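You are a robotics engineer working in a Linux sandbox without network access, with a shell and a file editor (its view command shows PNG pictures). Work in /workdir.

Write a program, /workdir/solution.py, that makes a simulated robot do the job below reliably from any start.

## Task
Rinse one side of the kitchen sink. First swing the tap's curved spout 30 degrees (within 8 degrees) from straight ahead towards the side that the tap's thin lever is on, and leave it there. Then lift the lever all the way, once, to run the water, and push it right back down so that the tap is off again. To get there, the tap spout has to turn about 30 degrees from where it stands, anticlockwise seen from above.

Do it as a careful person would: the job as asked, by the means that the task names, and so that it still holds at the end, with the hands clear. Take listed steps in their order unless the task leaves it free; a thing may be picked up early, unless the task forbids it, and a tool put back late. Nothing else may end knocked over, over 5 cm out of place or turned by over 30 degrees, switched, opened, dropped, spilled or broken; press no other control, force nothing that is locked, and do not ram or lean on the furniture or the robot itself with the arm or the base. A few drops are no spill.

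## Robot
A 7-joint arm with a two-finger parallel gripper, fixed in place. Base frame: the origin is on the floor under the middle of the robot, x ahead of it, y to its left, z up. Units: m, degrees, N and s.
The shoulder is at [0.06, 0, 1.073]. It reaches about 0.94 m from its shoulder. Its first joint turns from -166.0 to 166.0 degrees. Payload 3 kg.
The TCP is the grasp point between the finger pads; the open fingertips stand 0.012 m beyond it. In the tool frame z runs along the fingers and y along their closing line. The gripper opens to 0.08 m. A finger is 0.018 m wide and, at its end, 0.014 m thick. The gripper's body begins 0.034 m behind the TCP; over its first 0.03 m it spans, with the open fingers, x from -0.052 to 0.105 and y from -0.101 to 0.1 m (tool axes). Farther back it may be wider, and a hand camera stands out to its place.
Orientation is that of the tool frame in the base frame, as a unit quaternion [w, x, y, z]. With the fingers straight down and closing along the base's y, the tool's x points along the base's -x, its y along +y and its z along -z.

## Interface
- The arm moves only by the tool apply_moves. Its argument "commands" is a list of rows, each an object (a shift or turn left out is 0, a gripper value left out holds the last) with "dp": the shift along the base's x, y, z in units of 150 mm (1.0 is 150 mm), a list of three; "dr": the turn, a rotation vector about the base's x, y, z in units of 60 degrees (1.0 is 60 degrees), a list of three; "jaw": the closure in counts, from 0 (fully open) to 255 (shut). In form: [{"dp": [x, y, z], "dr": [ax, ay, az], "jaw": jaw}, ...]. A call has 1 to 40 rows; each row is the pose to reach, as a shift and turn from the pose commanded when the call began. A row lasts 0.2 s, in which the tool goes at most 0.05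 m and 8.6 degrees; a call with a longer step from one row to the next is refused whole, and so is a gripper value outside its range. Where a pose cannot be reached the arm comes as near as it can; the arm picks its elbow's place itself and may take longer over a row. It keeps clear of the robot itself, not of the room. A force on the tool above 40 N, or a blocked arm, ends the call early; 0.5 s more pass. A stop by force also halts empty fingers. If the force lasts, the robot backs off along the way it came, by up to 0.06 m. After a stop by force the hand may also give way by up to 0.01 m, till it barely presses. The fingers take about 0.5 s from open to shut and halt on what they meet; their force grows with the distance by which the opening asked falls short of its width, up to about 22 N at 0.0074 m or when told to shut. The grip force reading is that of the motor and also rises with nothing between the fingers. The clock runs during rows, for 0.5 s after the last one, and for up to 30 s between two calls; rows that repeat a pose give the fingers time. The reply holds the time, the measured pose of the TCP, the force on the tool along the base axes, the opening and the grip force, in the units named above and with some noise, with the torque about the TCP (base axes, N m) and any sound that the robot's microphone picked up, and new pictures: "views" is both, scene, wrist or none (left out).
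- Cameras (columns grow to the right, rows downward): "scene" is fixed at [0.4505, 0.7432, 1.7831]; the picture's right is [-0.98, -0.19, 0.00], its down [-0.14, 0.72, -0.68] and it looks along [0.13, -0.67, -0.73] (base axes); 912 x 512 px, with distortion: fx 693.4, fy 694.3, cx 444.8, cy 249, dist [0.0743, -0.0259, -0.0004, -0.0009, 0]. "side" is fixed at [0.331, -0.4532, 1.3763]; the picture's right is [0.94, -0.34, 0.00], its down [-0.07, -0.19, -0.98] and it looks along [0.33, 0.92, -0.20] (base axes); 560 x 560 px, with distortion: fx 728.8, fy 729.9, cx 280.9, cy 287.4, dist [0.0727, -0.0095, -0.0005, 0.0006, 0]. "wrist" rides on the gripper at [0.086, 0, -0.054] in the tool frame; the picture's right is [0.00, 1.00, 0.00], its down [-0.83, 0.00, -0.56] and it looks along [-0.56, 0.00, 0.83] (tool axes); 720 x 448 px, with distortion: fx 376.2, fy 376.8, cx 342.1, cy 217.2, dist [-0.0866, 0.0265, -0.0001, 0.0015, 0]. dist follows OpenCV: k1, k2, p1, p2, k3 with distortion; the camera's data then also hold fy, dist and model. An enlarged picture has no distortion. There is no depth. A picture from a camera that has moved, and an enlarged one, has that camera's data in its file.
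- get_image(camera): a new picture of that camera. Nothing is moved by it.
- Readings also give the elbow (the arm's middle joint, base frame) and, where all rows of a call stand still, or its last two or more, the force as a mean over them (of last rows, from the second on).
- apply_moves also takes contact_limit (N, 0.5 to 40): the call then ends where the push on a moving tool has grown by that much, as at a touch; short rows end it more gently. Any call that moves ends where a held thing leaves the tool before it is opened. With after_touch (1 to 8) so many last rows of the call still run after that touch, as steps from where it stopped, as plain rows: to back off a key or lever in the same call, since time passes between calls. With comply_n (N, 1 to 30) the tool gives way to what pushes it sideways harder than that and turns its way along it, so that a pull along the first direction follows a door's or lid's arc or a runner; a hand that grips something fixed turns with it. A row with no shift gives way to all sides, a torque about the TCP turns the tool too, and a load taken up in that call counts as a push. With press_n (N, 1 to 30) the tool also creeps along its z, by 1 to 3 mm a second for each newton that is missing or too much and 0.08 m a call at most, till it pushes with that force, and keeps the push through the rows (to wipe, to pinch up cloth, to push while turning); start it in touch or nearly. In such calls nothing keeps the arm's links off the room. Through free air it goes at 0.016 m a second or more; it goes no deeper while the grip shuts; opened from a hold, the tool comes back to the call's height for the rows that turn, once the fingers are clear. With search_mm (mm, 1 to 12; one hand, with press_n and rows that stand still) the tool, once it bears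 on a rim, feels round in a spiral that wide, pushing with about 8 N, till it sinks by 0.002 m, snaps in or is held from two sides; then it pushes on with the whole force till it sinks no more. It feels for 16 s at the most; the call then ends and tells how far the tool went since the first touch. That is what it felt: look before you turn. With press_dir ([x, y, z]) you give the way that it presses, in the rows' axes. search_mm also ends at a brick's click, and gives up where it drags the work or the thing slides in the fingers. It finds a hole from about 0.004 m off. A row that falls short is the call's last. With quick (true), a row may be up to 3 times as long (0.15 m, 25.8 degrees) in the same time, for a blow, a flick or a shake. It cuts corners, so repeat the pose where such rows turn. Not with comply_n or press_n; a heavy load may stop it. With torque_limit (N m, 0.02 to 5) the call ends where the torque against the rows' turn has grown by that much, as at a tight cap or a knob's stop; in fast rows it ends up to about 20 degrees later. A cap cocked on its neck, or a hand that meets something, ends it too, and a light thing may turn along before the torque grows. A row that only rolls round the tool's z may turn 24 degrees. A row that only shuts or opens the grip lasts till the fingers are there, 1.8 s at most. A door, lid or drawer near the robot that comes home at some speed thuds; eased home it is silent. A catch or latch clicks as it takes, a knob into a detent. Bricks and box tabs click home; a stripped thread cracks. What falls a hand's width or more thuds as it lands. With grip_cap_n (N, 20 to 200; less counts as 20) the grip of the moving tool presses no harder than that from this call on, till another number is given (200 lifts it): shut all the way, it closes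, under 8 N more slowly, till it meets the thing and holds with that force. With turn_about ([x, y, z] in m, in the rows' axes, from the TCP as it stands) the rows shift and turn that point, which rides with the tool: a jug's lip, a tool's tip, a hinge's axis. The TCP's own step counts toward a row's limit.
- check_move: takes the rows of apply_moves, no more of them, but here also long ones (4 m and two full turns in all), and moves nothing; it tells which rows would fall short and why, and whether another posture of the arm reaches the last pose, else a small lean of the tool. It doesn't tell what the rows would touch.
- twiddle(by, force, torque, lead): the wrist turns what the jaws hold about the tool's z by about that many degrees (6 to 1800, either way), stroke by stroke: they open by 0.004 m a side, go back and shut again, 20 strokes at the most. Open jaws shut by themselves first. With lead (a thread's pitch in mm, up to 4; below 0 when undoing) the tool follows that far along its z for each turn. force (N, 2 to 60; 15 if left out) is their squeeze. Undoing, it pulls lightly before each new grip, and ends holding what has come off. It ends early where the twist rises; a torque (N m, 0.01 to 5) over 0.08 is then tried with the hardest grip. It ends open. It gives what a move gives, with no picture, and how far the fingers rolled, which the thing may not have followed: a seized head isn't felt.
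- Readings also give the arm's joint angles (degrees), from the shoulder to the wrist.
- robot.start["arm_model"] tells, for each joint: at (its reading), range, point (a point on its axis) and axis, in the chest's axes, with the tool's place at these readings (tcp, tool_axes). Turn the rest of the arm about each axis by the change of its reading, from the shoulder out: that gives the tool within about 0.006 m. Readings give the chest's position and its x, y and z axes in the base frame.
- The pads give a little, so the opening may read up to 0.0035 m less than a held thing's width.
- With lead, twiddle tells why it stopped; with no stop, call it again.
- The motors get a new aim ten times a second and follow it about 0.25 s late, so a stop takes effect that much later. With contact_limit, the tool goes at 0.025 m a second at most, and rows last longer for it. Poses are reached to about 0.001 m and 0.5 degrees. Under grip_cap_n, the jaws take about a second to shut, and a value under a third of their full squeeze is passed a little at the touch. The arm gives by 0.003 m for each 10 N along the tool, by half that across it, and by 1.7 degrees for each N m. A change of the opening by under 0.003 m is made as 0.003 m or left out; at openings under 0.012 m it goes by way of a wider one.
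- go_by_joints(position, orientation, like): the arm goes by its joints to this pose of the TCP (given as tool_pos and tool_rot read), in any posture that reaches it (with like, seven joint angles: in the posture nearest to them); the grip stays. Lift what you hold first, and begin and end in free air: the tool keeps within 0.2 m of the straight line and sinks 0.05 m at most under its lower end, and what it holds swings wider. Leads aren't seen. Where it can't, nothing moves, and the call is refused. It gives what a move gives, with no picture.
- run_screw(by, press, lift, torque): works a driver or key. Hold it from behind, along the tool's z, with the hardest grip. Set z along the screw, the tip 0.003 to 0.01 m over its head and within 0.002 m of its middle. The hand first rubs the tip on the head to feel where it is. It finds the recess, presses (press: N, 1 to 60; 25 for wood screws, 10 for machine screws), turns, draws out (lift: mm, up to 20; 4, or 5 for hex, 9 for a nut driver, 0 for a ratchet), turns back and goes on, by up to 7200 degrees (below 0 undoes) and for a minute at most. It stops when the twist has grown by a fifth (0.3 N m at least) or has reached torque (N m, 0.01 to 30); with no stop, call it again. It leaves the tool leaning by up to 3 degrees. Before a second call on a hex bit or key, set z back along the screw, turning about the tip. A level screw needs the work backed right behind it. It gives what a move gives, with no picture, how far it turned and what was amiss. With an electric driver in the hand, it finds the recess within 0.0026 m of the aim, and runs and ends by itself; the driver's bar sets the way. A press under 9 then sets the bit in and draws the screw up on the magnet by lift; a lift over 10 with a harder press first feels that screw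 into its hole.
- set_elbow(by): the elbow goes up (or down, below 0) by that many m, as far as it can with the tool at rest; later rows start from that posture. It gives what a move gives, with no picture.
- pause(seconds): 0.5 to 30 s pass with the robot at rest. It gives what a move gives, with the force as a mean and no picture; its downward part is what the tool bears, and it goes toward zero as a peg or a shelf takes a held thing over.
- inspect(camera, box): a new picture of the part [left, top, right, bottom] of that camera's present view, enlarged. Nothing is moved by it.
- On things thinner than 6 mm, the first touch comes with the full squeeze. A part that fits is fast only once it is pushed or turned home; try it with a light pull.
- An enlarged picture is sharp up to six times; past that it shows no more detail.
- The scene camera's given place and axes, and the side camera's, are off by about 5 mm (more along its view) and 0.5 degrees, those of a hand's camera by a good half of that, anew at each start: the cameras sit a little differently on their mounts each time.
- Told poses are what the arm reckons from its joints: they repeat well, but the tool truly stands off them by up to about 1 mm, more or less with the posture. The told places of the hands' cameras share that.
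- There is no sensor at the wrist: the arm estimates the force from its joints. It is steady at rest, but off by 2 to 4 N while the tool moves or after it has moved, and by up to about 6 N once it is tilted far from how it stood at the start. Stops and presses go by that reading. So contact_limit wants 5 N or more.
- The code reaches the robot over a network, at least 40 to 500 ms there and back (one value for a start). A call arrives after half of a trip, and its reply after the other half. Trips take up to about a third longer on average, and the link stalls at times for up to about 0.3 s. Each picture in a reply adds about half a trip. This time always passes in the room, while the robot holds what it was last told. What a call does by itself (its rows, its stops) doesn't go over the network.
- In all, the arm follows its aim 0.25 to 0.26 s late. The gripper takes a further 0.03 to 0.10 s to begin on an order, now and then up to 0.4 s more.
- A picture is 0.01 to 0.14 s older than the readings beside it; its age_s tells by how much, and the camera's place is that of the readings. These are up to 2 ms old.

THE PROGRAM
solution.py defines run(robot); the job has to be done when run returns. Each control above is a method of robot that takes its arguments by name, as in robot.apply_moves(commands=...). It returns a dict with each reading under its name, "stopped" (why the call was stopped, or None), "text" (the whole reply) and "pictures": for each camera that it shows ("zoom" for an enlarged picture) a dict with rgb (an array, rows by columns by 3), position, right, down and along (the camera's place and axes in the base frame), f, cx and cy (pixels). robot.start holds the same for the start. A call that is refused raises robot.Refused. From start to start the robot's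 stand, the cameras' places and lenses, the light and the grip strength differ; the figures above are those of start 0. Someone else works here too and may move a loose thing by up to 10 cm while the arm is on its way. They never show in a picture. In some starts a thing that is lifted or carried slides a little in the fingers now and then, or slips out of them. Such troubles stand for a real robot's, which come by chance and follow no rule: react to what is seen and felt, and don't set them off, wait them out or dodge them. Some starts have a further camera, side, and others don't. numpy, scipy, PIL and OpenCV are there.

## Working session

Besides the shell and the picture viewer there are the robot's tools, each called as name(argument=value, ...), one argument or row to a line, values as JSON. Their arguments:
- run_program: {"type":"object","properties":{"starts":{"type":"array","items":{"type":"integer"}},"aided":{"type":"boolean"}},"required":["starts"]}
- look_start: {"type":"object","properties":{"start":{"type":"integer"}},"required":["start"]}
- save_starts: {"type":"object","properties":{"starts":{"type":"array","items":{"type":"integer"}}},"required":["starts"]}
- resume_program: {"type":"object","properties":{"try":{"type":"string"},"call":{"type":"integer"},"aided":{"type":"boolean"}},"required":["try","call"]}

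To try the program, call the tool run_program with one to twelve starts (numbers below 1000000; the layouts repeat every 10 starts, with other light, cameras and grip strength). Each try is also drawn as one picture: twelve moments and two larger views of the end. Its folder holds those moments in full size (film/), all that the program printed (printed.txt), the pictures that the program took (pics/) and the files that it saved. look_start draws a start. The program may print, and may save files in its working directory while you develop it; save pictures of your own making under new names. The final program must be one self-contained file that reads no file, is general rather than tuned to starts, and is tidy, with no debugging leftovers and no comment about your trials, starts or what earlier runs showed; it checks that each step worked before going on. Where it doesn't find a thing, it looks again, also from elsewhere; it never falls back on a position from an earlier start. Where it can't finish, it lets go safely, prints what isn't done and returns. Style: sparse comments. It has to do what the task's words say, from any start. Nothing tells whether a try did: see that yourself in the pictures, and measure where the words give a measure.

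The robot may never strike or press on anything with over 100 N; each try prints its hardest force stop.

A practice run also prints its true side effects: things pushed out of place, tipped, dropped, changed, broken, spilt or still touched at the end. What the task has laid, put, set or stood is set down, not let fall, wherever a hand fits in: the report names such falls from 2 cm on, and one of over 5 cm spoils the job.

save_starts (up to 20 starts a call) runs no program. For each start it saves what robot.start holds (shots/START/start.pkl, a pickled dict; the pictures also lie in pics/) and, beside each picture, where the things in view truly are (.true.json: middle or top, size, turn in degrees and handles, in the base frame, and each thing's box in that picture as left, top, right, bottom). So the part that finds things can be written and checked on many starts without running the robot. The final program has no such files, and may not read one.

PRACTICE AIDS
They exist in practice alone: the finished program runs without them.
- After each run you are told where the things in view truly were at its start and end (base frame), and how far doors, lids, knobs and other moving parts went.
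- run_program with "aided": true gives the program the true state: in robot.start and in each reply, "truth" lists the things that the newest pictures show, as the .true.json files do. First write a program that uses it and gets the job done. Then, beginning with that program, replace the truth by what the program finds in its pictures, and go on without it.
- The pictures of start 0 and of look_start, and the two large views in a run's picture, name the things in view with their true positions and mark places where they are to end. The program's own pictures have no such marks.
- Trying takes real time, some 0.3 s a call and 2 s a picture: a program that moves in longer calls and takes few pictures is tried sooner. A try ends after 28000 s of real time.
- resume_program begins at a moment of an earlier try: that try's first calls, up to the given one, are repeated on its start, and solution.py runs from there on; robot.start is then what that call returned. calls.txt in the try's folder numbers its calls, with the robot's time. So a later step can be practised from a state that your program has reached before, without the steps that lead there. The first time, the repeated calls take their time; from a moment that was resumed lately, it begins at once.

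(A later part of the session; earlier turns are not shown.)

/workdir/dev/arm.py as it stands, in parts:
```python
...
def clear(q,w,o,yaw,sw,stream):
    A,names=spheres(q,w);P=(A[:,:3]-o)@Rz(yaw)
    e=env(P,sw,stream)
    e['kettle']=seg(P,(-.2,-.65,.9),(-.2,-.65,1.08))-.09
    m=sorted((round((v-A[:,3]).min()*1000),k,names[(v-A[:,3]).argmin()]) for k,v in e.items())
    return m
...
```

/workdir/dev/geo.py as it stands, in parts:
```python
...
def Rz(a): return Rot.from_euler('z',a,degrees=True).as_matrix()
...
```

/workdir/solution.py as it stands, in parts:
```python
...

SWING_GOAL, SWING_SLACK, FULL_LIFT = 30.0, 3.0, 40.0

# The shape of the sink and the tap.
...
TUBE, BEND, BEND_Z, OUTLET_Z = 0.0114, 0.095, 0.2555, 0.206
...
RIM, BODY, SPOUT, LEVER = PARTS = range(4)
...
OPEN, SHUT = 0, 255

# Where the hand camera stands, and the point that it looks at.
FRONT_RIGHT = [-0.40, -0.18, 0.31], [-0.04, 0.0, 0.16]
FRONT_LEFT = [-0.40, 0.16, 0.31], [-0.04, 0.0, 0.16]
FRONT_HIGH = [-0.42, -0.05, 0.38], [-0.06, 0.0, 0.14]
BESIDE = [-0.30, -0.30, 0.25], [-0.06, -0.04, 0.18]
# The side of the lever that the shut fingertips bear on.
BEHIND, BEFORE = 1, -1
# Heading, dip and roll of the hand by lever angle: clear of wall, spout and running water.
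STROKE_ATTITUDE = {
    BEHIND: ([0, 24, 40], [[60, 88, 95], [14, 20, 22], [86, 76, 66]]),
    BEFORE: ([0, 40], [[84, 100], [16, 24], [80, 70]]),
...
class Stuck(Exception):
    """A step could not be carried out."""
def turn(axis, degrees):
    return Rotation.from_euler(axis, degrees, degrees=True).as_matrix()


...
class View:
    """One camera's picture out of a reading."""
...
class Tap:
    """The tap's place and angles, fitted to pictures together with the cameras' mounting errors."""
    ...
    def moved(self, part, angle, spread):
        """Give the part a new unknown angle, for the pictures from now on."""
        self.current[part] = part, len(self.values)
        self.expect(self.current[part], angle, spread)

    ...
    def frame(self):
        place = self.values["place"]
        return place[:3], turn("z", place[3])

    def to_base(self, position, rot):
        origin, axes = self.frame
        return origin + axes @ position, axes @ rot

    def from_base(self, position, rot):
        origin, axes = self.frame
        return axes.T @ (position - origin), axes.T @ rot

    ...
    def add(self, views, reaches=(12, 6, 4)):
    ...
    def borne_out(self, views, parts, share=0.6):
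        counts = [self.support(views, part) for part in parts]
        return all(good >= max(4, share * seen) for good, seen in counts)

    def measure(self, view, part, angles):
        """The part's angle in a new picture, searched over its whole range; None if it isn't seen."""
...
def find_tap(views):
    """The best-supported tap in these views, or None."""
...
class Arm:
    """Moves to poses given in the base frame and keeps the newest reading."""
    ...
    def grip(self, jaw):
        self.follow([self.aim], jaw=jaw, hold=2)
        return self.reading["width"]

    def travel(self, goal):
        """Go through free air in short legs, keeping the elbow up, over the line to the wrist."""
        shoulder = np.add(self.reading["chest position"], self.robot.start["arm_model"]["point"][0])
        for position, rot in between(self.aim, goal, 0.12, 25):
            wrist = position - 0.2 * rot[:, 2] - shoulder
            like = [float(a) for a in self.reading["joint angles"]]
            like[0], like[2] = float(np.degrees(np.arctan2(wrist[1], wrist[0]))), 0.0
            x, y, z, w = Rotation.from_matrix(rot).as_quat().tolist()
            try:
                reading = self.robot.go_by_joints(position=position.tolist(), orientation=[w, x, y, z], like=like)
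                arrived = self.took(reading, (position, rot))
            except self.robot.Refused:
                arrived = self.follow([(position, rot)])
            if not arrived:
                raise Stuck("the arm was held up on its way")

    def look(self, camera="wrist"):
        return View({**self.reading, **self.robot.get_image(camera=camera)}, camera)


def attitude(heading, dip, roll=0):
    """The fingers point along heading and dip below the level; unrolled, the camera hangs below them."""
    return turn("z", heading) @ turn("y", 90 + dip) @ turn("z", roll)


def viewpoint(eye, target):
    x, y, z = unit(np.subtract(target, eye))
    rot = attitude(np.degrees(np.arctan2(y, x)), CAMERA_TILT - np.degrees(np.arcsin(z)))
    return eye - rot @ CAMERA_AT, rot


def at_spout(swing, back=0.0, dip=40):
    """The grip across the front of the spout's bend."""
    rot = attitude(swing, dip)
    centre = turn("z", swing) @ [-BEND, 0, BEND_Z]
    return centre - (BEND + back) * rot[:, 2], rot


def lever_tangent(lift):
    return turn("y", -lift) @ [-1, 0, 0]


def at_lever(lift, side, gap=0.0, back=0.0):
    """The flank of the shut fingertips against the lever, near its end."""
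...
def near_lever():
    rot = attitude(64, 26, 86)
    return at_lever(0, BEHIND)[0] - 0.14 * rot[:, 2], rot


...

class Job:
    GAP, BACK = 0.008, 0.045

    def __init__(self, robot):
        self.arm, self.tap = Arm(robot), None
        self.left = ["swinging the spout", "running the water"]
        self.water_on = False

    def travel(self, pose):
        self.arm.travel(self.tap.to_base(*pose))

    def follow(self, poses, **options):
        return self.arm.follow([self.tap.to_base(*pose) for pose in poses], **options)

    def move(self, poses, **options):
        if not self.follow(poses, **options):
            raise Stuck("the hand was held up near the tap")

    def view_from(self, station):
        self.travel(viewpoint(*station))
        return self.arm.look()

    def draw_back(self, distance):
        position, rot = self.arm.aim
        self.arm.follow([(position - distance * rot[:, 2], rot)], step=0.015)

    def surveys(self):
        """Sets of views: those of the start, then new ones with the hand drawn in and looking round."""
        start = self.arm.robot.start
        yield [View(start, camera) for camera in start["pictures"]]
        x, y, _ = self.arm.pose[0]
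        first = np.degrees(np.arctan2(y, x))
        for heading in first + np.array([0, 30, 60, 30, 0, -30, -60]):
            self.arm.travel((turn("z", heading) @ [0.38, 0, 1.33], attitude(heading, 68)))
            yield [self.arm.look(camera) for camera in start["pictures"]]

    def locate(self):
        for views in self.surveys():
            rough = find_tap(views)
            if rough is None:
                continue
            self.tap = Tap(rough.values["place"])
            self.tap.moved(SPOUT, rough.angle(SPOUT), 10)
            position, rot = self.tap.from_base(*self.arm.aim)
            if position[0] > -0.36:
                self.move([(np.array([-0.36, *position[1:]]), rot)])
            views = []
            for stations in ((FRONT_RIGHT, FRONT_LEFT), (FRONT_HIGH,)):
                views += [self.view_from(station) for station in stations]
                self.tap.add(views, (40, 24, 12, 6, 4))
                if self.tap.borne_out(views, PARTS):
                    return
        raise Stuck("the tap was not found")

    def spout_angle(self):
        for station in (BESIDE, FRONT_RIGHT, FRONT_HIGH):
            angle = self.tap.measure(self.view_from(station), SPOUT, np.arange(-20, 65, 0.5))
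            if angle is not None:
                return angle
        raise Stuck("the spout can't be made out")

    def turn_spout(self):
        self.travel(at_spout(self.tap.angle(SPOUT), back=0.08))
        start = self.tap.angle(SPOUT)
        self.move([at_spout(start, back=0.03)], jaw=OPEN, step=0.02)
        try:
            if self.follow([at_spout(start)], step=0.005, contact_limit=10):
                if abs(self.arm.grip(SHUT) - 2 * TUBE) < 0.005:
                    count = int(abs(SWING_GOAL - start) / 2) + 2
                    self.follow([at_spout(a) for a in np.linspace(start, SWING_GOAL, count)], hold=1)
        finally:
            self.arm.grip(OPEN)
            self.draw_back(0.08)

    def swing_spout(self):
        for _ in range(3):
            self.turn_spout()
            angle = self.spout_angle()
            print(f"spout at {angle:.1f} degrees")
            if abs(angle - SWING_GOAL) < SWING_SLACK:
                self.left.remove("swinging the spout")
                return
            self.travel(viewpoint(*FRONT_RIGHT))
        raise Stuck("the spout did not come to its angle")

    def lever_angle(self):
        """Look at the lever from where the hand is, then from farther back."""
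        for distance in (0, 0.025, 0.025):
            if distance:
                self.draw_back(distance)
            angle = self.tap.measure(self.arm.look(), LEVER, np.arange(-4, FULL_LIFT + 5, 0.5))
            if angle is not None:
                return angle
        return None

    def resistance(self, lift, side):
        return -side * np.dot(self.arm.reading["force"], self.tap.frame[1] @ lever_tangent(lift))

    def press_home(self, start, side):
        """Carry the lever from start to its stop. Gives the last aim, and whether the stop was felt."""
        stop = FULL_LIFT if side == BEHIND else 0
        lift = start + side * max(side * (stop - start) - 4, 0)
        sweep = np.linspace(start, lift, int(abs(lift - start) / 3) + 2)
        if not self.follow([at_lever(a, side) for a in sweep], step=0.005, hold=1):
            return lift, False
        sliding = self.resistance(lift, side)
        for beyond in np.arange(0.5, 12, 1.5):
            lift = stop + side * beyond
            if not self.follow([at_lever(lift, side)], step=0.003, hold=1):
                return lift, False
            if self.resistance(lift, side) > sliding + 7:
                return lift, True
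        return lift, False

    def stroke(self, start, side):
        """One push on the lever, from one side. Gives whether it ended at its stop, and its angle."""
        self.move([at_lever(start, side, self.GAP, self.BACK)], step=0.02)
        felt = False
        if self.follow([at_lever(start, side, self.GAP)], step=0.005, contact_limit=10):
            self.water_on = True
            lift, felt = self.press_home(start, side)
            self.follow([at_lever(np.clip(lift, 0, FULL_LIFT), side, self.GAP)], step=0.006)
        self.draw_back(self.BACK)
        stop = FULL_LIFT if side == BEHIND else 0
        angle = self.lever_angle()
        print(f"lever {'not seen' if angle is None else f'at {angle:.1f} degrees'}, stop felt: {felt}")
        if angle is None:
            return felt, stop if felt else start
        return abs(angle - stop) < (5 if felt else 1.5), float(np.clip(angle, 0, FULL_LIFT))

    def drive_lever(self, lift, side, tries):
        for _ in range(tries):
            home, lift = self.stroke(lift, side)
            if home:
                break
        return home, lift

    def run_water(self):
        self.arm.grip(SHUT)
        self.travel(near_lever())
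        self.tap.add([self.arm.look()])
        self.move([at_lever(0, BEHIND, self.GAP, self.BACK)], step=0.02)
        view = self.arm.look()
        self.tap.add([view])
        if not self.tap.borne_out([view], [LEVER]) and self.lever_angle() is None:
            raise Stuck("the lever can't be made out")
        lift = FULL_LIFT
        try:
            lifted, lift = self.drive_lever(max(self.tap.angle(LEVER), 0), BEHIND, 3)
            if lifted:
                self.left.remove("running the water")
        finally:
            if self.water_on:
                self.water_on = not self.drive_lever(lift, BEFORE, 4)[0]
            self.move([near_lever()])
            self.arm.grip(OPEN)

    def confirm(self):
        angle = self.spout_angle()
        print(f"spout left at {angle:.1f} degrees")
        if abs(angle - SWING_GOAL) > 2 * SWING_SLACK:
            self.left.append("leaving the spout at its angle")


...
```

```bash
cd /workdir && python - <<'E'
s=open('solution.py').read()
i=s.index("class Job:")
s=s[:i]+'''class Job:
    def __init__(self, robot):
        self.arm, self.tap = Arm(robot), None
        self.undone = {SWINGING, LIFTING}

    def travel(self, pose):
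        self.arm.travel(self.tap.to_base(*pose))

    def follow(self, poses, **options):
        return self.arm.follow([self.tap.to_base(*pose) for pose in poses], **options)

    def move(self, pose, **options):
        if not self.follow([pose], step=0.02, **options):
            raise Stuck("the hand was held up near the tap")

    def view_from(self, station):
        self.travel(viewpoint(*station))
        return self.arm.look()

    def surveys(self):
        """Sets of views: those of the start, then new ones with the hand drawn in and looking round."""
        start = self.arm.robot.start
        yield [View(start, camera) for camera in start["pictures"]]
        x, y, _ = start["tool_pos"]
        for heading in np.degrees(np.arctan2(y, x)) + np.array([0, -30, -60, -15, 30, 60]):
            self.arm.travel((turn("z", heading) @ [0.42, 0, 1.33], attitude(heading, 68)))
            yield [self.arm.look(camera) for camera in start["pictures"]]

    def locate(self):
        """Find the tap from afar, then measure it from close by."""
        for views in self.surveys():
            rough = find_tap(views)
            if rough is None:
                continue
            self.tap = Tap(rough.values["place"])
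            self.tap.moved(SPOUT, rough.angle(SPOUT), 10)
            position, rot = self.tap.from_base(*self.arm.aim)
            if position[0] > FREE_AIR:
                self.move((np.array([FREE_AIR, *position[1:]]), rot))
            close = []
            for stations in ((FRONT_RIGHT, FRONT_LEFT), (FRONT_HIGH,)):
                close += [self.view_from(station) for station in stations]
                self.tap.add(close, (40, 24, 12, 6, 4))
                if self.tap.borne_out(close, PARTS):
                    return
        raise Stuck("the tap was not found")

    def spout_error(self):
        for station in (BESIDE, FRONT_RIGHT, FRONT_HIGH):
            angle = self.tap.measure(self.view_from(station), SPOUT, np.arange(-20, 65, 0.5))
            if angle is not None:
                print(f"spout at {angle:.1f} degrees")
                return abs(angle - SWING_GOAL)
        raise Stuck("the spout can't be made out")

    def turn_spout(self):
        start = self.tap.angle(SPOUT)
        self.travel(at_spout(start, back=0.08))
        self.move(at_spout(start, back=0.03), jaw=OPEN)
        try:
            if self.follow([at_spout(start)], step=0.005, contact_limit=TOUCH):
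                if abs(self.arm.grip(SHUT) - 2 * TUBE) < 0.005:
                    count = int(abs(SWING_GOAL - start) / 2) + 2
                    self.follow([at_spout(a) for a in np.linspace(start, SWING_GOAL, count)], hold=1)
        finally:
            self.arm.grip(OPEN)
            self.arm.draw_back(0.08)

    def swing_spout(self):
        for attempt in range(TRIES):
            if attempt:
                self.travel(viewpoint(*FRONT_RIGHT))
            self.turn_spout()
            if self.spout_error() < SWING_SLACK:
                self.undone.discard(SWINGING)
                return
        raise Stuck("the spout did not come to its angle")

    def lever_angle(self):
        """Look at the lever from where the hand is, then from farther back."""
        for attempt in range(3):
            if attempt:
                self.arm.draw_back(0.025)
            angle = self.tap.measure(self.arm.look(), LEVER, np.arange(-4, FULL_LIFT + 5, 0.5))
            if angle is not None:
                print(f"lever at {angle:.1f} degrees")
                return angle
        return None

    def press_home(self, start, stop, side):
        """Carry the lever along its arc and creep on till its stop is felt."""
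        def resistance():
            return -side * np.dot(self.arm.reading["force"], self.tap.frame[1] @ lever_tangent(stop))

        sweep = np.linspace(start, stop - 4 * side, 13)
        if not self.follow([at_lever(lift, side) for lift in sweep], step=0.006, hold=1):
            return False
        sliding = resistance()
        for beyond in np.arange(0.5, 12, 1.5):
            free = self.follow([at_lever(stop + side * beyond, side)], step=0.003, hold=1)
            if not free or resistance() > sliding + STOP_RISE:
                return True
        return False

    def stroke(self, side):
        """One push through the lever's whole range. True if it was left at its stop."""
        start, stop = (0, FULL_LIFT) if side == BEHIND else (FULL_LIFT, 0)
        if not self.follow([at_lever(start, side, GAP, STAND_OFF)], step=0.02):
            return False
        felt = False
        if self.follow([at_lever(start, side, GAP)], step=0.005, contact_limit=TOUCH):
            felt = self.press_home(start, stop, side)
            position, rot = self.tap.from_base(*self.arm.aim)
            self.follow([(position - side * 0.014 * lever_tangent(stop), rot)], step=0.007)
        self.arm.draw_back(STAND_OFF)
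        angle = self.lever_angle()
        return felt and (angle is None or abs(angle - stop) < LEVER_SLACK[side])

    def run_water(self):
        self.arm.grip(SHUT)
        self.travel(near_lever())
        self.tap.add([self.arm.look()])
        self.move(at_lever(0, BEHIND, GAP, STAND_OFF))
        view = self.arm.look()
        self.tap.add([view])
        if not self.tap.borne_out([view], [LEVER]) and self.lever_angle() is None:
            raise Stuck("the lever can't be made out")
        self.undone.add(CLOSING)
        try:
            if any(self.stroke(BEHIND) for _ in range(TRIES)):
                self.undone.discard(LIFTING)
        finally:
            if any(self.stroke(BEFORE) for _ in range(TRIES)):
                self.undone.discard(CLOSING)
            self.move(near_lever())
            self.arm.grip(OPEN)

    def confirm_spout(self):
        self.undone.add(SWINGING)
        if self.spout_error() < 2 * SWING_SLACK:
            self.undone.discard(SWINGING)
        else:
            self.travel(viewpoint(*FRONT_RIGHT))
            self.swing_spout()


def run(robot):
    job = Job(robot)
    try:
        job.locate()
        job.swing_spout()
        job.run_water()
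        job.confirm_spout()
    except (Stuck, robot.Refused) as trouble:
        print(f"stopped: {trouble}")
    print("not done: " + ", ".join(sorted(job.undone)) if job.undone else "done")
'''
s=s.replace('''SWING_GOAL, SWING_SLACK, FULL_LIFT = 30.0, 3.0, 40.0
''','''SWINGING, LIFTING, CLOSING = "setting the spout", "lifting the lever all the way", "turning the tap off"
SWING_GOAL, SWING_SLACK, FULL_LIFT = 30.0, 3.0, 40.0
TOUCH, STOP_RISE, TRIES = 10, 7, 3
''')
s=s.replace('''# Where the hand camera stands,''','''# With x below this, the hand is clear of the tap and the shelf.
FREE_AIR = -0.36
# Where the hand camera stands,''')
s=s.replace('''BEHIND, BEFORE = 1, -1
''','''BEHIND, BEFORE = 1, -1
GAP, STAND_OFF = 0.008, 0.045
LEVER_SLACK = {BEHIND: 5.0, BEFORE: 2.5}
''')
s=s.replace('''    def travel(self, goal):''','''    def draw_back(self, distance):
        position, rot = self.aim
        self.follow([(position - distance * rot[:, 2], rot)], step=0.015)

    def travel(self, goal):''')
open('solution.py','w').write(s)
E
cp solution.py dev/sol_v3.py
cat > dev/wrap.py <<'E'


_run = run
def run(robot):
    import pickle, time
    T = {t['name']: t for t in robot.start['truth']}
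    o = np.array(T['tap spout']['pivot']); o[2] = 0
    ax = T['tap lever']['axis']; yaw = np.degrees(np.arctan2(ax[1], ax[0])) + 90
    log = [('start', robot.start, {})]
    class R:
        start = robot.start; Refused = robot.Refused
        def __getattr__(s, n):
            def f(**k):
                try: r = getattr(robot, n)(**k)
                except robot.Refused as e:
                    print('REFUSED', n, e); raise
                if r['stopped']: print('STOP', n, r['stopped'], r['text'][:200])
                log.append((n, r, k)); return r
            return f
    #HACK
    try: _run(R())
    finally: pickle.dump((log, o, yaw), open('log.pkl', 'wb'))
E
cat > dev/sum2.py <<'E'
import sys,pickle,glob;sys.path.insert(0,'dev')
from arm import *
for f in sorted(glob.glob(sys.argv[1]+'/log.pkl')):
    L,o,yaw=pickle.load(open(f,'rb'));sw=0;wat=False;worst={};q0=None;jump=0;F=[]
    for i,(n,r,k) in enumerate(L):
        tr={t['name']:t['now'] for t in r.get('truth',[]) if 'now' in t}
        sw=tr.get('tap spout',sw);wat=tr.get('tap lever',wat*40)>1
        if 'joint angles' not in r: continue
        q=np.array(r['joint angles'])
        if q0 is None:q0=q
        if n=='go_by_joints': jump=max(jump,np.abs(q-q0).max())
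        for u in np.linspace(0,1,6)[1:]:
            for a,b,c in clear(q0+(q-q0)*u,r['width'],o,yaw,sw,wat):
                kk=(b,'hand' if c=='hand' else 'arm')
                if a<worst.get(kk,(999,))[0]: worst[kk]=(a,i)
        q0=q
        if np.linalg.norm(r['force'])>6:F.append(f"{i}:{np.linalg.norm(r['force']):.0f}")
        if len(sys.argv)>2: print(i,n,r['time'],q,np.round((np.array(r['tool_pos'])-o)@Rz(yaw),3),r['force'],r['width'])
    print(f,'max joint step',round(jump));print('  ',*[f'{k[0]}/{k[1]}:{v[0]}@{v[1]}' for k,v in sorted(worst.items(),key=lambda x:x[1]) if v[0]<50]);print('   F',*F)
E
cat dev/sol_v3.py dev/wrap.py > solution.py; python -c "import solution"
```

```text
(no output)
```

run_program(
  starts=[1,2,7],
  aided=true,
)

```text
start 1: the program ran to its end; ended at 75 s after 51 calls; force stops 0; side effects: none; picture: runs/008_start1/film.png
truly, at the start (base frame, m): tap spout middle [0.716, 0.25, 1.182], turned to 0.0 degrees (shut 0.0, open 60.0); tap lever middle [0.794, 0.19, 0.982], turned to 0.0 degrees (shut 0.0, open 40.0); mug middle [0.713, 0.144, 1.497], turned -91.0 degrees; mug middle [0.714, 0.008, 1.497], turned -86.0 degrees; tea tin middle [0.713, 0.3, 1.506], turned -87.0 degrees
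truly, at the end (base frame, m): tap spout middle [0.727, 0.211, 1.182], turned to 30.2 degrees (shut 0.0, open 60.0); tap lever middle [0.794, 0.19, 0.982], turned to -0.0 degrees (shut 0.0, open 40.0); mug middle [0.714, 0.008, 1.497], turned -86.0 degrees; sponge middle [0.384, -0.17, 0.926]; mug middle [0.713, 0.144, 1.497], turned -91.0 degrees; tea tin middle [0.713, -0.145, 1.506], turned -88.0 degrees; tea tin middle [0.713, 0.3, 1.506], turned -87.0 degrees
truly, parts that move: tap spout turns from 0 (shut) to 60 (open) degrees: 0 at the start, -0.3 to 30.3 on the way, 30.2 at the end; tap lever turns from 0 (shut) to 40 (open) degrees: 0 at the start, 0 to 40 on the way, -0 at the end
spout at 30.3 degrees
lever at 39.9 degrees
lever at -0.2 degrees
spout at 30.6 degrees
done

start 2: the program ran to its end; ended at 81 s after 55 calls; force stops 0; side effects: none; picture: runs/008_start2/film.png
truly, at the start (base frame, m): tap spout middle [0.224, 0.789, 1.182], turned to 0.0 degrees (shut 0.0, open 60.0); tap lever middle [0.321, 0.802, 0.982], turned to 0.0 degrees (shut 0.0, open 40.0); tea tin middle [0.573, 0.436, 1.506], turned -43.0 degrees; kettle lid middle [0.672, 0.127, 1.125], turned to -0.0 degrees (shut 0.0, open 82.0); tea tin middle [0.501, 0.508, 1.506], turned -43.0 degrees; lid middle [0.573, 0.436, 1.557], turned -43.0 degrees; lid middle [0.501, 0.508, 1.557], turned -43.0 degrees; sponge middle [0.286, 0.257, 0.926]; kettle middle [0.691, 0.106, 1.024], turned -45.0 degrees; mug middle [0.393, 0.617, 1.497], turned -41.0 degrees
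truly, at the end (base frame, m): tap spout middle [0.258, 0.769, 1.182], turned to 29.9 degrees (shut 0.0, open 60.0); tap lever middle [0.321, 0.802, 0.982], turned to -0.0 degrees (shut 0.0, open 40.0); mug middle [0.393, 0.617, 1.497], turned -41.0 degrees; sponge middle [0.286, 0.257, 0.926]; mug middle [0.296, 0.712, 1.497], turned -46.0 degrees; tea tin middle [0.501, 0.508, 1.506], turned -43.0 degrees; lid middle [0.501, 0.508, 1.557], turned -43.0 degrees; tea tin middle [0.573, 0.436, 1.506], turned -43.0 degrees; tea tin middle [0.186, 0.822, 1.506], turned -42.0 degrees
truly, parts that move: tap spout turns from 0 (shut) to 60 (open) degrees: 0 at the start, 0 to 29.9 on the way, 29.9 at the end; tap lever turns from 0 (shut) to 40 (open) degrees: 0 at the start, 0 to 40 on the way, -0 at the end; kettle lid turns from 0 (shut) to 82 (open) degrees: -0 at the start, -0 to -0 on the way, -0 at the end
spout at 29.9 degrees
lever at 39.1 degrees
lever at -1.0 degrees
spout at 30.5 degrees
done

start 7: the program ran to its end; ended at 82 s after 53 calls; force stops 0; side effects: none; picture: runs/008_start7/film.png
truly, at the start (base frame, m): tap spout middle [0.716, 0.25, 1.182], turned to 0.0 degrees (shut 0.0, open 60.0); tap lever middle [0.794, 0.191, 0.982], turned to 0.0 degrees (shut 0.0, open 40.0); mug middle [0.713, 0.145, 1.497], turned -91.0 degrees; mug middle [0.714, 0.009, 1.497], turned -86.0 degrees; tea tin middle [0.713, 0.3, 1.506], turned -87.0 degrees; tea tin middle [0.713, -0.145, 1.506], turned -88.0 degrees; lid middle [0.713, -0.145, 1.557], turned -88.0 degrees
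truly, at the end (base frame, m): tap spout middle [0.726, 0.212, 1.182], turned to 29.2 degrees (shut 0.0, open 60.0); tap lever middle [0.794, 0.191, 0.982], turned to -0.0 degrees (shut 0.0, open 40.0); mug middle [0.714, 0.009, 1.497], turned -86.0 degrees; sponge middle [0.384, -0.17, 0.926]; mug middle [0.713, 0.145, 1.497], turned -91.0 degrees; tea tin middle [0.713, -0.145, 1.506], turned -88.0 degrees; lid middle [0.713, -0.145, 1.557], turned -88.0 degrees; tea tin middle [0.713, -0.247, 1.506], turned -88.0 degrees; tea tin middle [0.713, 0.3, 1.506], turned -87.0 degrees
truly, parts that move: tap spout turns from 0 (shut) to 60 (open) degrees: 0 at the start, -0.7 to 29.2 on the way, 29.2 at the end; tap lever turns from 0 (shut) to 40 (open) degrees: 0 at the start, 0 to 40 on the way, -0 at the end
spout at 29.0 degrees
lever at 38.7 degrees
lever at -0.3 degrees
spout at 29.3 degrees
done
```

```bash
cd /workdir && cp dev/sol_v3.py solution.py && python dev/sum2.py 'runs/008_*' && python dev/sum2.py runs/008_start2 v | cut -c1-170
```

```text
runs/008_start1/log.pkl max joint step 46
   arc/hand:14@11 wall/hand:19@28 deck/hand:22@38 stream/hand:29@39 outlet/hand:30@38 outlet/arm:41@28 hub/hand:41@32 shelf/arm:43@22
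   F 29:7 30:8 31:8 32:11 33:15 39:10 40:9 41:16
runs/008_start2/log.pkl max joint step 37
   arc/hand:6@16 wall/hand:21@32 deck/hand:24@41 stream/hand:26@42 outlet/hand:28@41 outlet/arm:39@31 hub/hand:43@32
   F 32:7 33:6 34:8 35:12 36:15 42:8 43:8 44:10 45:14
runs/008_start7/log.pkl max joint step 43
   arc/hand:15@12 wall/hand:21@29 deck/hand:21@38 stream/hand:29@39 outlet/hand:31@38 outlet/arm:42@29 hub/hand:42@30 shelf/arm:45@50
   F 14:8 32:9 33:12 39:10 40:10 41:11 42:13 43:23
0 start 0.0 [ 27.7 -20.    3.5 105.1   1.2  94.9  31. ] [-0.329 -0.538  1.306] [0.0, 0.0, 0.0] 0.08
1 apply_moves 4.6 [ 27.3 -26.1   2.6 110.4   1.2  95.5  29.7] [-0.366 -0.538  1.306] [-1.2, 0.3, -0.2] 0.08
2 go_by_joints 5.7 [ 33.9 -33.4   8.2 121.4   5.   82.4  23.6] [-0.352 -0.438  1.285] [-0.5, -0.7, -1.1] 0.08
3 go_by_joints 7.6 [ 70.9 -35.2  -7.9 129.   -8.8  67.9  31.1] [-0.339 -0.338  1.264] [-1.3, -0.6, 0.2] 0.08
4 go_by_joints 8.8 [ 79.8 -31.4  -6.4 132.9 -11.3  51.9  25.9] [-0.326 -0.238  1.244] [-0.4, -1.5, -1.2] 0.08
5 go_by_joints 10.2 [ 97.2 -23.3 -14.9 132.1 -20.1  37.   22.7] [-0.313 -0.138  1.222] [0.8, -0.8, -1.3] 0.08
7 go_by_joints 11.9 [ 80.  -11.2   9.6 119.1 -25.8  45.   49.9] [-0.311 -0.054  1.223] [-2.3, -1.4, -0.7] 0.08
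8 go_by_joints 13.4 [ 97.5   4.8   1.9  97.8 -34.7  63.8  73.9] [-0.31   0.03   1.222] [-1.6, -2.0, 0.0] 0.08
9 go_by_joints 15.2 [116.4  27.6 -15.7  65.1 -27.9  83.5  84.3] [-0.309  0.115  1.222] [-0.9, 0.1, -1.7] 0.08
11 go_by_joints 16.9 [ 99.1  13.3   0.7  85.  -42.2  67.8  78.7] [-0.269  0.057  1.249] [-3.0, -1.8, -2.1] 0.08
12 go_by_joints 18.2 [ 92.8   4.2  -1.6  97.8 -46.5  49.3  68.7] [-0.228 -0.     1.275] [-0.7, 0.5, -1.3] 0.08
13 apply_moves 19.6 [ 90.7   9.3  -2.7  95.6 -47.   45.   68.9] [-0.19  -0.     1.243] [-1.2, -1.9, -1.5] 0.08
14 apply_moves 21.4 [ 89.4  12.7  -3.2  93.9 -47.3  42.6  68.9] [-1.680e-01 -1.000e-03  1.224e+00] [-1.3, -0.8, -2.2] 0.08
15 apply_moves 23.1 [ 89.4  12.8  -3.2  93.8 -47.3  42.6  68.7] [-0.167 -0.     1.223] [-2.2, -0.4, -1.5] 0.0228
16 apply_moves 27.2 [ 72.4   4.6   3.2 111.1  -2.8  14.3   3.1] [-0.146 -0.083  1.223] [-1.1, 3.5, -1.8] 0.0228
17 apply_moves 28.9 [ 72.4   4.5   3.1 111.1  -3.2  14.4   3.6] [-0.146 -0.084  1.224] [-0.8, 0.7, -2.3] 0.08
18 apply_moves 30.7 [ 71.9  -7.8   3.6 118.2  -0.9  19.6   1.9] [-0.199 -0.114  1.275] [-1.5, 0.9, -1.8] 0.08
19 go_by_joints 32.3 [ 96.2 -14.5 -23.1 129.1  10.5  17.9 -20.7] [-0.217 -0.17   1.226] [-0.8, -0.4, -1.0] 0.08
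20 go_by_joints 33.9 [ 89.3 -18.2 -21.4 135.8  29.7  22.6 -49.1] [-0.234 -0.227  1.179] [-0.9, 0.2, -1.1] 0.08
22 apply_moves 36.1 [ 89.3 -18.2 -21.4 135.8  29.5  22.7 -48.9] [-0.234 -0.227  1.179] [-1.4, 0.2, -1.2] 0.0
23 go_by_joints 37.4 [ 82.3  -6.9 -17.6 125.3  51.6  30.8 -49.9] [-0.186 -0.216  1.161] [-1.8, -1.0, -3.2] 0.0
24 go_by_joints 38.9 [ 59.8   3.4   2.  115.6  64.   37.2 -42.4] [-0.138 -0.206  1.143] [-1.3, 0.5, -2.1] 0.0
25 go_by_joints 40.0 [ 62.2  13.   -2.7 106.2  73.5  42.  -31.9] [-0.09  -0.196  1.124] [-1.0, -0.3, -1.8] 0.0
26 go_by_joints 41.2 [ 59.9  22.5  -1.4  96.5  81.6  44.6 -19.5] [-0.042 -0.186  1.107] [-1.9, 0.1, -3.2] 0.0
28 apply_moves 43.2 [ 61.9  35.9   2.9  85.  104.   39.7 -35.7] [-1.000e-03 -1.130e-01  1.059e+00] [-1.3, 0.6, -1.7] 0.0
30 apply_moves 44.5 [ 61.9  35.7   2.9  85.3 103.9  39.7 -35.8] [-0.002 -0.114  1.059] [-1.0, 0.6, -1.0] 0.0
31 apply_moves 47.1 [ 64.4  43.3   3.3  74.9 101.9  36.6 -32.2] [ 0.02  -0.077  1.047] [-1.0, 1.2, -2.0] 0.0
32 apply_moves 50.8 [ 61.2  46.6   1.2  67.9  74.5  68.4 -40.7] [-0.036 -0.062  1.043] [6.5, 3.2, -0.7] 0.0
33 apply_moves 52.2 [ 61.1  46.7   1.4  67.9  73.2  69.8 -43.4] [-0.042 -0.06   1.04 ] [4.7, 4.2, -0.7] 0.0
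34 apply_moves 53.2 [ 61.1  46.4   1.4  68.4  73.2  69.6 -43.6] [-0.043 -0.06   1.04 ] [7.1, 4.0, -0.8] 0.0
35 apply_moves 54.3 [ 61.1  46.2   1.5  68.9  73.3  69.4 -44.1] [-0.044 -0.06   1.039] [8.7, 7.7, 0.0] 0.0
36 apply_moves 55.3 [ 62.5  45.8  -0.7  69.5  75.   69.8 -44.6] [-0.044 -0.06   1.039] [9.2, 12.3, 1.5] 0.0
37 apply_moves 56.4 [ 62.4  47.6  -0.7  65.7  74.   71.1 -42.2] [-0.038 -0.057  1.046] [-1.9, 0.0, -2.4] 0.0
38 apply_moves 57.6 [ 59.2  44.8  -1.1  68.1  73.1  74.4 -42.7] [-0.035 -0.099  1.062] [-2.2, 0.9, -3.9] 0.0
40 apply_moves 59.4 [ 58.5  41.9  -1.3  75.8  70.4  77.2 -45. ] [-0.067 -0.115  1.03 ] [-0.7, 2.6, -0.1] 0.0
41 apply_moves 62.1 [ 60.9  43.7   0.4  75.3  71.1  73.2 -45. ] [-0.075 -0.075  1.012] [0.4, 0.1, -3.5] 0.0
42 apply_moves 65.7 [ 61.9  45.2   0.6  71.8  83.1  63.1 -32.6] [-0.023 -0.064  1.045] [-1.9, -4.4, -5.8] 0.0
43 apply_moves 67.2 [ 61.9  45.5   0.9  71.2  84.3  61.5 -31.4] [-0.017 -0.063  1.046] [-2.7, -5.5, -5.7] 0.0
44 apply_moves 68.2 [ 61.8  46.    1.   70.4  84.2  61.7 -31.2] [-0.015 -0.063  1.048] [-2.7, -6.2, -6.7] 0.0
45 apply_moves 69.3 [ 61.8  46.2   1.   70.1  84.1  61.9 -31. ] [-0.015 -0.063  1.048] [-5.9, -11.4, -6.0] 0.0
46 apply_moves 70.3 [ 61.8  43.5   1.6  74.2  85.1  60.9 -33.1] [-0.026 -0.062  1.05 ] [-0.1, 1.0, -3.8] 0.0
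47 apply_moves 71.8 [ 58.6  39.2   1.1  79.4  84.3  64.1 -34.4] [-0.031 -0.104  1.062] [-1.6, 1.1, -2.7] 0.0
49 apply_moves 74.1 [ 61.3  22.2  -2.8  96.8  82.4  44.5 -19.9] [-0.043 -0.185  1.108] [0.4, 0.8, -3.1] 0.0
50 apply_moves 75.8 [ 61.2  22.2  -2.8  96.8  82.4  44.5 -19.9] [-0.043 -0.186  1.108] [0.2, 0.5, -2.4] 0.08
51 go_by_joints 76.9 [ 58.   12.8   2.2 106.3  72.6  40.9 -31.4] [-0.09  -0.195  1.126] [-0.5, 1.1, -2.0] 0.08
52 go_by_joints 78.0 [ 59.    3.3   2.7 115.5  63.4  37.4 -41.9] [-0.138 -0.205  1.145] [0.1, 0.8, -2.7] 0.08
53 go_by_joints 79.1 [ 59.8  -6.7   4.3 125.   54.6  32.2 -51.2] [-0.186 -0.215  1.163] [-0.2, 1.3, -2.2] 0.08
54 go_by_joints 80.2 [ 59.8 -16.7   6.4 133.9  45.7  27.8 -60.1] [-0.234 -0.226  1.182] [-0.5, 1.2, -1.9] 0.08
runs/008_start2/log.pkl max joint step 37
   arc/hand:6@16 wall/hand:21@32 deck/hand:24@41 stream/hand:26@42 outlet/hand:28@41 outlet/arm:39@31 hub/hand:43@32
   F 32:7 33:6 34:8 35:12 36:15 42:8 43:8 44:10 45:14
```

```bash
cd /workdir && cat > dev/hack1.txt <<'E'
    global find_tap, at_spout, at_lever
    R.start = {**robot.start, 'pictures': {k: v for k, v in robot.start['pictures'].items() if k != 'side'}}
    ft, sp, lv = find_tap, at_spout, at_lever
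    n = {'f': 0, 's': 0, 'l': 0}
    def find_tap(views):
        t = ft(views); n['f'] += 1
        print('find', n['f'], t and np.round((t.values['place'] - [o[0], o[1], .91, yaw]) * [1000, 1000, 1000, 1]))
        return t if n['f'] > 6 else None
    ts, st = Job.turn_spout, Job.stroke
    def turn_spout(self):
        n['s'] += 1; ts(self)
    def stroke(self, side):
        n['l'] += 1; r = st(self, side); print('stroke', side, r); return r
    Job.turn_spout, Job.stroke = turn_spout, stroke
    def at_spout(*a, **k):
        p, r = sp(*a, **k)
        return p + [0, 0.045 * (n['s'] == 1), 0], r
    def at_lever(lift, side, gap=0., back=0.):
        if n['l'] == 1 and lift > 15 or n['l'] == 3 and lift < 22: back = max(back, .03)
        return lv(lift, side, gap, back)
E
python - <<'E'
w=open('/workdir/dev/wrap.py').read().replace("    #HACK\n",open('/workdir/dev/hack1.txt').read())
open('/workdir/solution.py','w').write(open('/workdir/dev/sol_v3.py').read()+w)
E
python -c "import solution"
```

```text
(no output)
```

run_program(
  starts=[0,1,2],
  aided=true,
)

```text
start 0: the program ran to its end; ended at 42 s after 27 calls; force stops 0; side effects: none; picture: runs/009_start0/film.png
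truly, at the start (base frame, m): tap spout middle [0.716, 0.35, 1.182], turned to 0.0 degrees (shut 0.0, open 60.0); tap lever middle [0.794, 0.29, 0.982], turned to 0.0 degrees (shut 0.0, open 40.0); tea tin middle [0.713, 0.4, 1.506], turned -87.0 degrees; mug middle [0.714, 0.546, 1.497], turned -92.0 degrees
truly, at the end (base frame, m): tap spout middle [0.716, 0.35, 1.182], turned to 0.0 degrees (shut 0.0, open 60.0); tap lever middle [0.794, 0.29, 0.982], turned to 0.0 degrees (shut 0.0, open 40.0)
truly, parts that move: tap spout turns from 0 (shut) to 60 (open) degrees: 0 at the start, 0 to 0 on the way, 0 at the end; tap lever turns from 0 (shut) to 40 (open) degrees: 0 at the start, 0 to 0 on the way, 0 at the end
find 1 [ 1. -0. -3.  0.]
find 2 [ 1.  0. -2.  0.]
find 3 [ 0. -0. -3.  0.]
find 4 [ 1. -1. -5. -0.]
find 5 [ 1.  1. -3. -0.]
find 6 [ 3.  0. -5. -0.]
REFUSED go_by_joints it found no way there; nothing moved
REFUSED go_by_joints it found no way there; nothing moved
stopped: the arm was held up on its way
not done: lifting the lever all the way, setting the spout

start 1: the program ran to its end; ended at 166 s after 122 calls; force stops 0; side effects: none; picture: runs/009_start1/film.png
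truly, at the start (base frame, m): tap spout middle [0.716, 0.25, 1.182], turned to 0.0 degrees (shut 0.0, open 60.0); tap lever middle [0.794, 0.19, 0.982], turned to 0.0 degrees (shut 0.0, open 40.0); mug middle [0.713, 0.144, 1.497], turned -91.0 degrees; mug middle [0.714, 0.008, 1.497], turned -86.0 degrees; tea tin middle [0.713, 0.3, 1.506], turned -87.0 degrees
truly, at the end (base frame, m): tap spout middle [0.726, 0.211, 1.182], turned to 29.8 degrees (shut 0.0, open 60.0); tap lever middle [0.794, 0.19, 0.982], turned to -0.0 degrees (shut 0.0, open 40.0); mug middle [0.714, 0.008, 1.497], turned -86.0 degrees; sponge middle [0.384, -0.17, 0.926]; mug middle [0.713, 0.144, 1.497], turned -91.0 degrees; tea tin middle [0.713, -0.145, 1.506], turned -88.0 degrees; tea tin middle [0.713, 0.3, 1.506], turned -87.0 degrees
truly, parts that move: tap spout turns from 0 (shut) to 60 (open) degrees: 0 at the start, -1.9 to 29.8 on the way, 29.8 at the end; tap lever turns from 0 (shut) to 40 (open) degrees: 0 at the start, 0 to 40 on the way, -0 at the end; kettle lid turns from 0 (shut) to 82 (open) degrees: -0 at the start, -0 to -0 on the way, -0 at the end
find 1 [-6.  2.  4.  0.]
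find 2 [-3. -0.  2.  0.]
find 3 [-7.  3.  4. -0.]
find 4 [-3.  7.  7. -0.]
REFUSED go_by_joints it found no way there; nothing moved
find 5 [-5.  1.  2. -0.]
find 6 [-1. -3. -1. -0.]
find 7 [ 0. -2.  0.  0.]
STOP apply_moves stopped in row 3: the force on the tool changed by as much as was asked; the commanded pose now lies on the row's line, as far along as the tool got time: 51.5
tool_pos: [0.6074, 0.2956, 1.2404]
tool_rot: [0.423, 0.003, 0.906, -0.003]
force: [-1.2, 1.3, 2.8]
wrist_torque: [0.24, 0.04, 0.15]
width: 0.0799
grasp_force: 0.1
joint angles: [47.6, -8.8,
spout at -1.8 degrees
spout at 29.5 degrees
lever at 20.6 degrees
stroke 1 False
lever at 39.5 degrees
stroke 1 True
lever at 20.4 degrees
stroke -1 False
lever at -0.2 degrees
stroke -1 True
spout at 29.9 degrees
done

start 2: the program ran to its end; ended at 168 s after 119 calls; force stops 0; side effects: none; picture: runs/009_start2/film.png
truly, at the start (base frame, m): tap spout middle [0.224, 0.789, 1.182], turned to 0.0 degrees (shut 0.0, open 60.0); tap lever middle [0.321, 0.802, 0.982], turned to 0.0 degrees (shut 0.0, open 40.0); tea tin middle [0.573, 0.436, 1.506], turned -43.0 degrees; kettle lid middle [0.672, 0.127, 1.125], turned to -0.0 degrees (shut 0.0, open 82.0); tea tin middle [0.501, 0.508, 1.506], turned -43.0 degrees; lid middle [0.573, 0.436, 1.557], turned -43.0 degrees; lid middle [0.501, 0.508, 1.557], turned -43.0 degrees; sponge middle [0.286, 0.257, 0.926]; kettle middle [0.691, 0.106, 1.024], turned -45.0 degrees; mug middle [0.393, 0.617, 1.497], turned -41.0 degrees
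truly, at the end (base frame, m): tap spout middle [0.258, 0.769, 1.182], turned to 29.7 degrees (shut 0.0, open 60.0); tap lever middle [0.321, 0.802, 0.982], turned to -0.0 degrees (shut 0.0, open 40.0); mug middle [0.393, 0.617, 1.497], turned -41.0 degrees; sponge middle [0.286, 0.257, 0.926]; mug middle [0.296, 0.712, 1.497], turned -46.0 degrees; tea tin middle [0.501, 0.508, 1.506], turned -43.0 degrees; lid middle [0.501, 0.508, 1.557], turned -43.0 degrees; tea tin middle [0.573, 0.436, 1.506], turned -43.0 degrees; tea tin middle [0.186, 0.822, 1.506], turned -42.0 degrees
truly, parts that move: tap spout turns from 0 (shut) to 60 (open) degrees: 0 at the start, -1 to 29.7 on the way, 29.7 at the end; tap lever turns from 0 (shut) to 40 (open) degrees: 0 at the start, 0 to 40 on the way, -0 at the end; kettle lid turns from 0 (shut) to 82 (open) degrees: -0 at the start, -0 to -0 on the way, -0 at the end; kettle switch turns from 0 (shut) to 14 (open) degrees: 0 at the start, 0 to 0 on the way, 0 at the end
find 1 [ 6. -5. -1. -1.]
find 2 [ 7. -4. -1. -1.]
find 3 [ 7. -6. -2. -1.]
find 4 [ 8. -5. -2. -1.]
find 5 [ 7. -5. -2. -1.]
find 6 [ 5. -2. -3. -0.]
REFUSED go_by_joints it found no way there; nothing moved
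find 7 [ 6. -3. -4. -1.]
STOP apply_moves stopped in row 3: the force on the tool changed by as much as was asked; the commanded pose now lies on the row's line, as far along as the tool got time: 48.5
tool_pos: [0.1146, 0.7436, 1.2398]
tool_rot: [0.392, -0.345, 0.838, 0.16]
force: [-2.7, -0.4, -0.4]
wrist_torque: [0.08, -0.49, -0.21]
width: 0.08
grasp_force: 0.1
joint angles: [93.0, 16.1
spout at -0.8 degrees
spout at 29.8 degrees
lever at 15.5 degrees
stroke 1 False
lever at 39.1 degrees
stroke 1 True
lever at 20.1 degrees
stroke -1 False
lever at -0.0 degrees
stroke -1 True
spout at 29.5 degrees
done
```

```bash
cd /workdir && cp dev/sol_v3.py solution.py && python dev/sum2.py 'runs/009_*'; for d in runs/009_*; do echo == $d; cat $d/printed.txt | cut -c1-160; done
```

```text
runs/009_start0/log.pkl max joint step 22
  
   F
runs/009_start1/log.pkl max joint step 49
   arc/hand:16@53 wall/hand:19@70 deck/hand:21@106 stream/hand:27@107 outlet/hand:29@92 outlet/arm:41@69 hub/hand:42@69 shelf/arm:43@63 stream/arm:48@83
   F 70:7 71:8 72:9 73:10 74:8 79:7 84:7 85:7 86:9 87:15 107:10 108:8 109:10 110:14 111:23
runs/009_start2/log.pkl max joint step 52
   arc/hand:6@51 wall/hand:20@67 deck/hand:21@89 stream/hand:28@104 outlet/hand:30@89 outlet/arm:39@66 hub/hand:43@66 stream/arm:48@80
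   F 82:7 83:10 84:13 104:8 105:7 106:8 107:13 108:24
== runs/009_start0
find 1 [ 1. -0. -3.  0.]
find 2 [ 1.  0. -2.  0.]
find 3 [ 0. -0. -3.  0.]
find 4 [ 1. -1. -5. -0.]
find 5 [ 1.  1. -3. -0.]
find 6 [ 3.  0. -5. -0.]
REFUSED go_by_joints it found no way there; nothing moved
REFUSED go_by_joints it found no way there; nothing moved
stopped: the arm was held up on its way
not done: lifting the lever all the way, setting the spout
== runs/009_start1
find 1 [-6.  2.  4.  0.]
find 2 [-3. -0.  2.  0.]
find 3 [-7.  3.  4. -0.]
find 4 [-3.  7.  7. -0.]
REFUSED go_by_joints it found no way there; nothing moved
find 5 [-5.  1.  2. -0.]
find 6 [-1. -3. -1. -0.]
find 7 [ 0. -2.  0.  0.]
STOP apply_moves stopped in row 3: the force on the tool changed by as much as was asked; the commanded pose now lies on the row's line, as far along as the too
tool_pos: [0.6074, 0.2956, 1.2404]
tool_rot: [0.423, 0.003, 0.906, -0.003]
force: [-1.2, 1.3, 2.8]
wrist_torque: [0.24, 0.04, 0.15]
width: 0.0799
grasp_force: 0.1
joint angles: [47.6, -8.8,
spout at -1.8 degrees
spout at 29.5 degrees
lever at 20.6 degrees
stroke 1 False
lever at 39.5 degrees
stroke 1 True
lever at 20.4 degrees
stroke -1 False
lever at -0.2 degrees
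stroke -1 True
spout at 29.9 degrees
done
== runs/009_start2
find 1 [ 6. -5. -1. -1.]
find 2 [ 7. -4. -1. -1.]
find 3 [ 7. -6. -2. -1.]
find 4 [ 8. -5. -2. -1.]
find 5 [ 7. -5. -2. -1.]
find 6 [ 5. -2. -3. -0.]
REFUSED go_by_joints it found no way there; nothing moved
find 7 [ 6. -3. -4. -1.]
STOP apply_moves stopped in row 3: the force on the tool changed by as much as was asked; the commanded pose now lies on the row's line, as far along as the too
tool_pos: [0.1146, 0.7436, 1.2398]
tool_rot: [0.392, -0.345, 0.838, 0.16]
force: [-2.7, -0.4, -0.4]
wrist_torque: [0.08, -0.49, -0.21]
width: 0.08
grasp_force: 0.1
joint angles: [93.0, 16.1
spout at -0.8 degrees
spout at 29.8 degrees
lever at 15.5 degrees
stroke 1 False
lever at 39.1 degrees
stroke 1 True
lever at 20.1 degrees
stroke -1 False
lever at -0.0 degrees
stroke -1 True
spout at 29.5 degrees
done
```

```bash
cd /workdir && cmp solution.py dev/sol_v3.py; python - <<'E'
import pickle,numpy as np
np.set_printoptions(suppress=True,precision=3,linewidth=200)
L,o,yaw=pickle.load(open('runs/009_start0/log.pkl','rb'))
for i,(n,r,k) in enumerate(L):
    if 'joint angles' in r: print(i,n,r['joint angles'],r['tool_pos'],r['stopped'],np.round(k.get('like',[0])[0]),np.round(k.get('position',[]),3))
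print(L[-1][1]['text'][:700])
E
```

```text
0 start [56.8, -3.5, 2.4, 86.2, 0.2, 97.3, 59.3] [0.3253, 0.4484, 1.3172] None 0 []
1 go_by_joints [68.0, -16.7, -5.4, 101.6, -5.1, 88.1, 44.7] [0.2991, 0.4123, 1.3211] None 61.0 [0.299 0.412 1.321]
2 go_by_joints [72.0, -29.1, -6.6, 113.9, -8.7, 80.9, 30.5] [0.2725, 0.3762, 1.3263] None 63.0 [0.273 0.376 1.326]
3 go_by_joints [75.1, -41.2, -7.5, 124.4, -10.8, 75.4, 15.4] [0.2465, 0.34, 1.3299] None 63.0 [0.247 0.34  1.33 ]
6 go_by_joints [52.7, -45.4, -3.7, 127.2, -6.4, 76.5, 10.6] [0.315, 0.2555, 1.3303] None 47.0 [0.315 0.256 1.33 ]
7 go_by_joints [33.2, -44.6, -2.5, 126.8, -4.7, 75.8, 7.3] [0.3831, 0.1713, 1.3307] None 29.0 [0.384 0.171 1.33 ]
10 go_by_joints [14.6, -47.9, -2.0, 128.7, -3.0, 77.2, 3.9] [0.4003, 0.0636, 1.3303] None 11.0 [0.401 0.064 1.33 ]
11 go_by_joints [-4.5, -45.3, -1.7, 127.3, -1.0, 76.2, 0.1] [0.418, -0.0441, 1.33] None -7.0 [ 0.418 -0.044  1.33 ]
14 go_by_joints [9.8, -50.1, 0.6, 129.7, -0.4, 78.3, 1.5] [0.3872, 0.0593, 1.3306] None 11.0 [0.387 0.059 1.33 ]
15 go_by_joints [27.2, -49.2, 1.4, 129.4, -0.4, 77.9, 4.2] [0.3564, 0.1619, 1.3301] None 30.0 [0.357 0.162 1.33 ]
16 go_by_joints [43.2, -42.8, 1.8, 125.8, -1.0, 75.2, 6.0] [0.3265, 0.265, 1.3302] None 46.0 [0.326 0.265 1.33 ]
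19 go_by_joints [60.7, -45.5, 1.4, 127.4, -2.0, 76.4, 8.0] [0.2322, 0.3151, 1.3293] None 63.0 [0.232 0.316 1.33 ]
20 go_by_joints [75.9, -42.9, 2.6, 125.9, -2.0, 75.2, 9.3] [0.1378, 0.3669, 1.3297] None 80.0 [0.138 0.367 1.33 ]
21 go_by_joints [90.1, -35.6, 2.5, 121.3, -1.8, 72.5, 8.7] [0.0436, 0.4181, 1.3297] None 94.0 [0.044 0.418 1.33 ]
24 apply_moves [154.4, -42.4, -27.5, 119.3, -30.1, 80.4, 31.5] [-0.0645, 0.4008, 1.3307] None 0 []
25 apply_moves [154.4, -42.5, -27.6, 119.4, -30.1, 80.3, 31.5] [-0.0641, 0.4009, 1.3304] None 0 []
time: 42.0
tool_pos: [-0.0641, 0.4009, 1.3304]
tool_rot: [-0.125, 0.745, -0.639, -0.145]
force: [-1.4, -1.6, -0.7]
wrist_torque: [0.06, -0.02, -0.06]
width: 0.0801
grasp_force: 0.1
joint angles: [154.4, -42.5, -27.6, 119.4, -30.1, 80.3, 31.5]
elbow: [0.221, -0.0352, 1.3549]
out of reach, approached as far as the arm can: row 1 (row 1: the arm would meet the robot's body; short by 0.027 m and 4.0 degrees)
joints allow a turn about the tool's z of: [0.0, -240.0]
chest position: [0.0002, -0.0, 1.0728]
chest axes: [[1.0, 0.0, 0.0], [0.0, 1.0, 0.0], [0.0, 0.0, 1.0]]
```

```bash
cd /workdir && python - <<'E'
s=open('solution.py').read()
s=s.replace("np.array([0, -30, -60, -15, 30, 60])","np.array([-35, 0, 35])").replace("[0.42, 0, 1.33]","[0.48, 0, 1.33]")
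open('solution.py','w').write(s)
open('dev/sol_v4.py','w').write(s)
hack='''    global find_tap
    R.start = {**robot.start, 'pictures': {k: v for k, v in robot.start['pictures'].items() if k != 'side'}}
    ft = find_tap
    n = {'f': 0}
    E = lambda t: t and np.round((t.values['place'] - [o[0], o[1], .91, yaw]) * [1000, 1000, 1000, 1])
    def find_tap(views):
        t = ft(views); n['f'] += 1
        print('find', n['f'], E(t), 'wrist only', E(ft([v for v in views if v.camera == 'wrist'])))
        return t if n['f'] > 3 else None
'''
open('solution.py','w').write(s+open('dev/wrap.py').read().replace("    #HACK\n",hack))
E
python -c "import solution"
```

```text
(no output)
```

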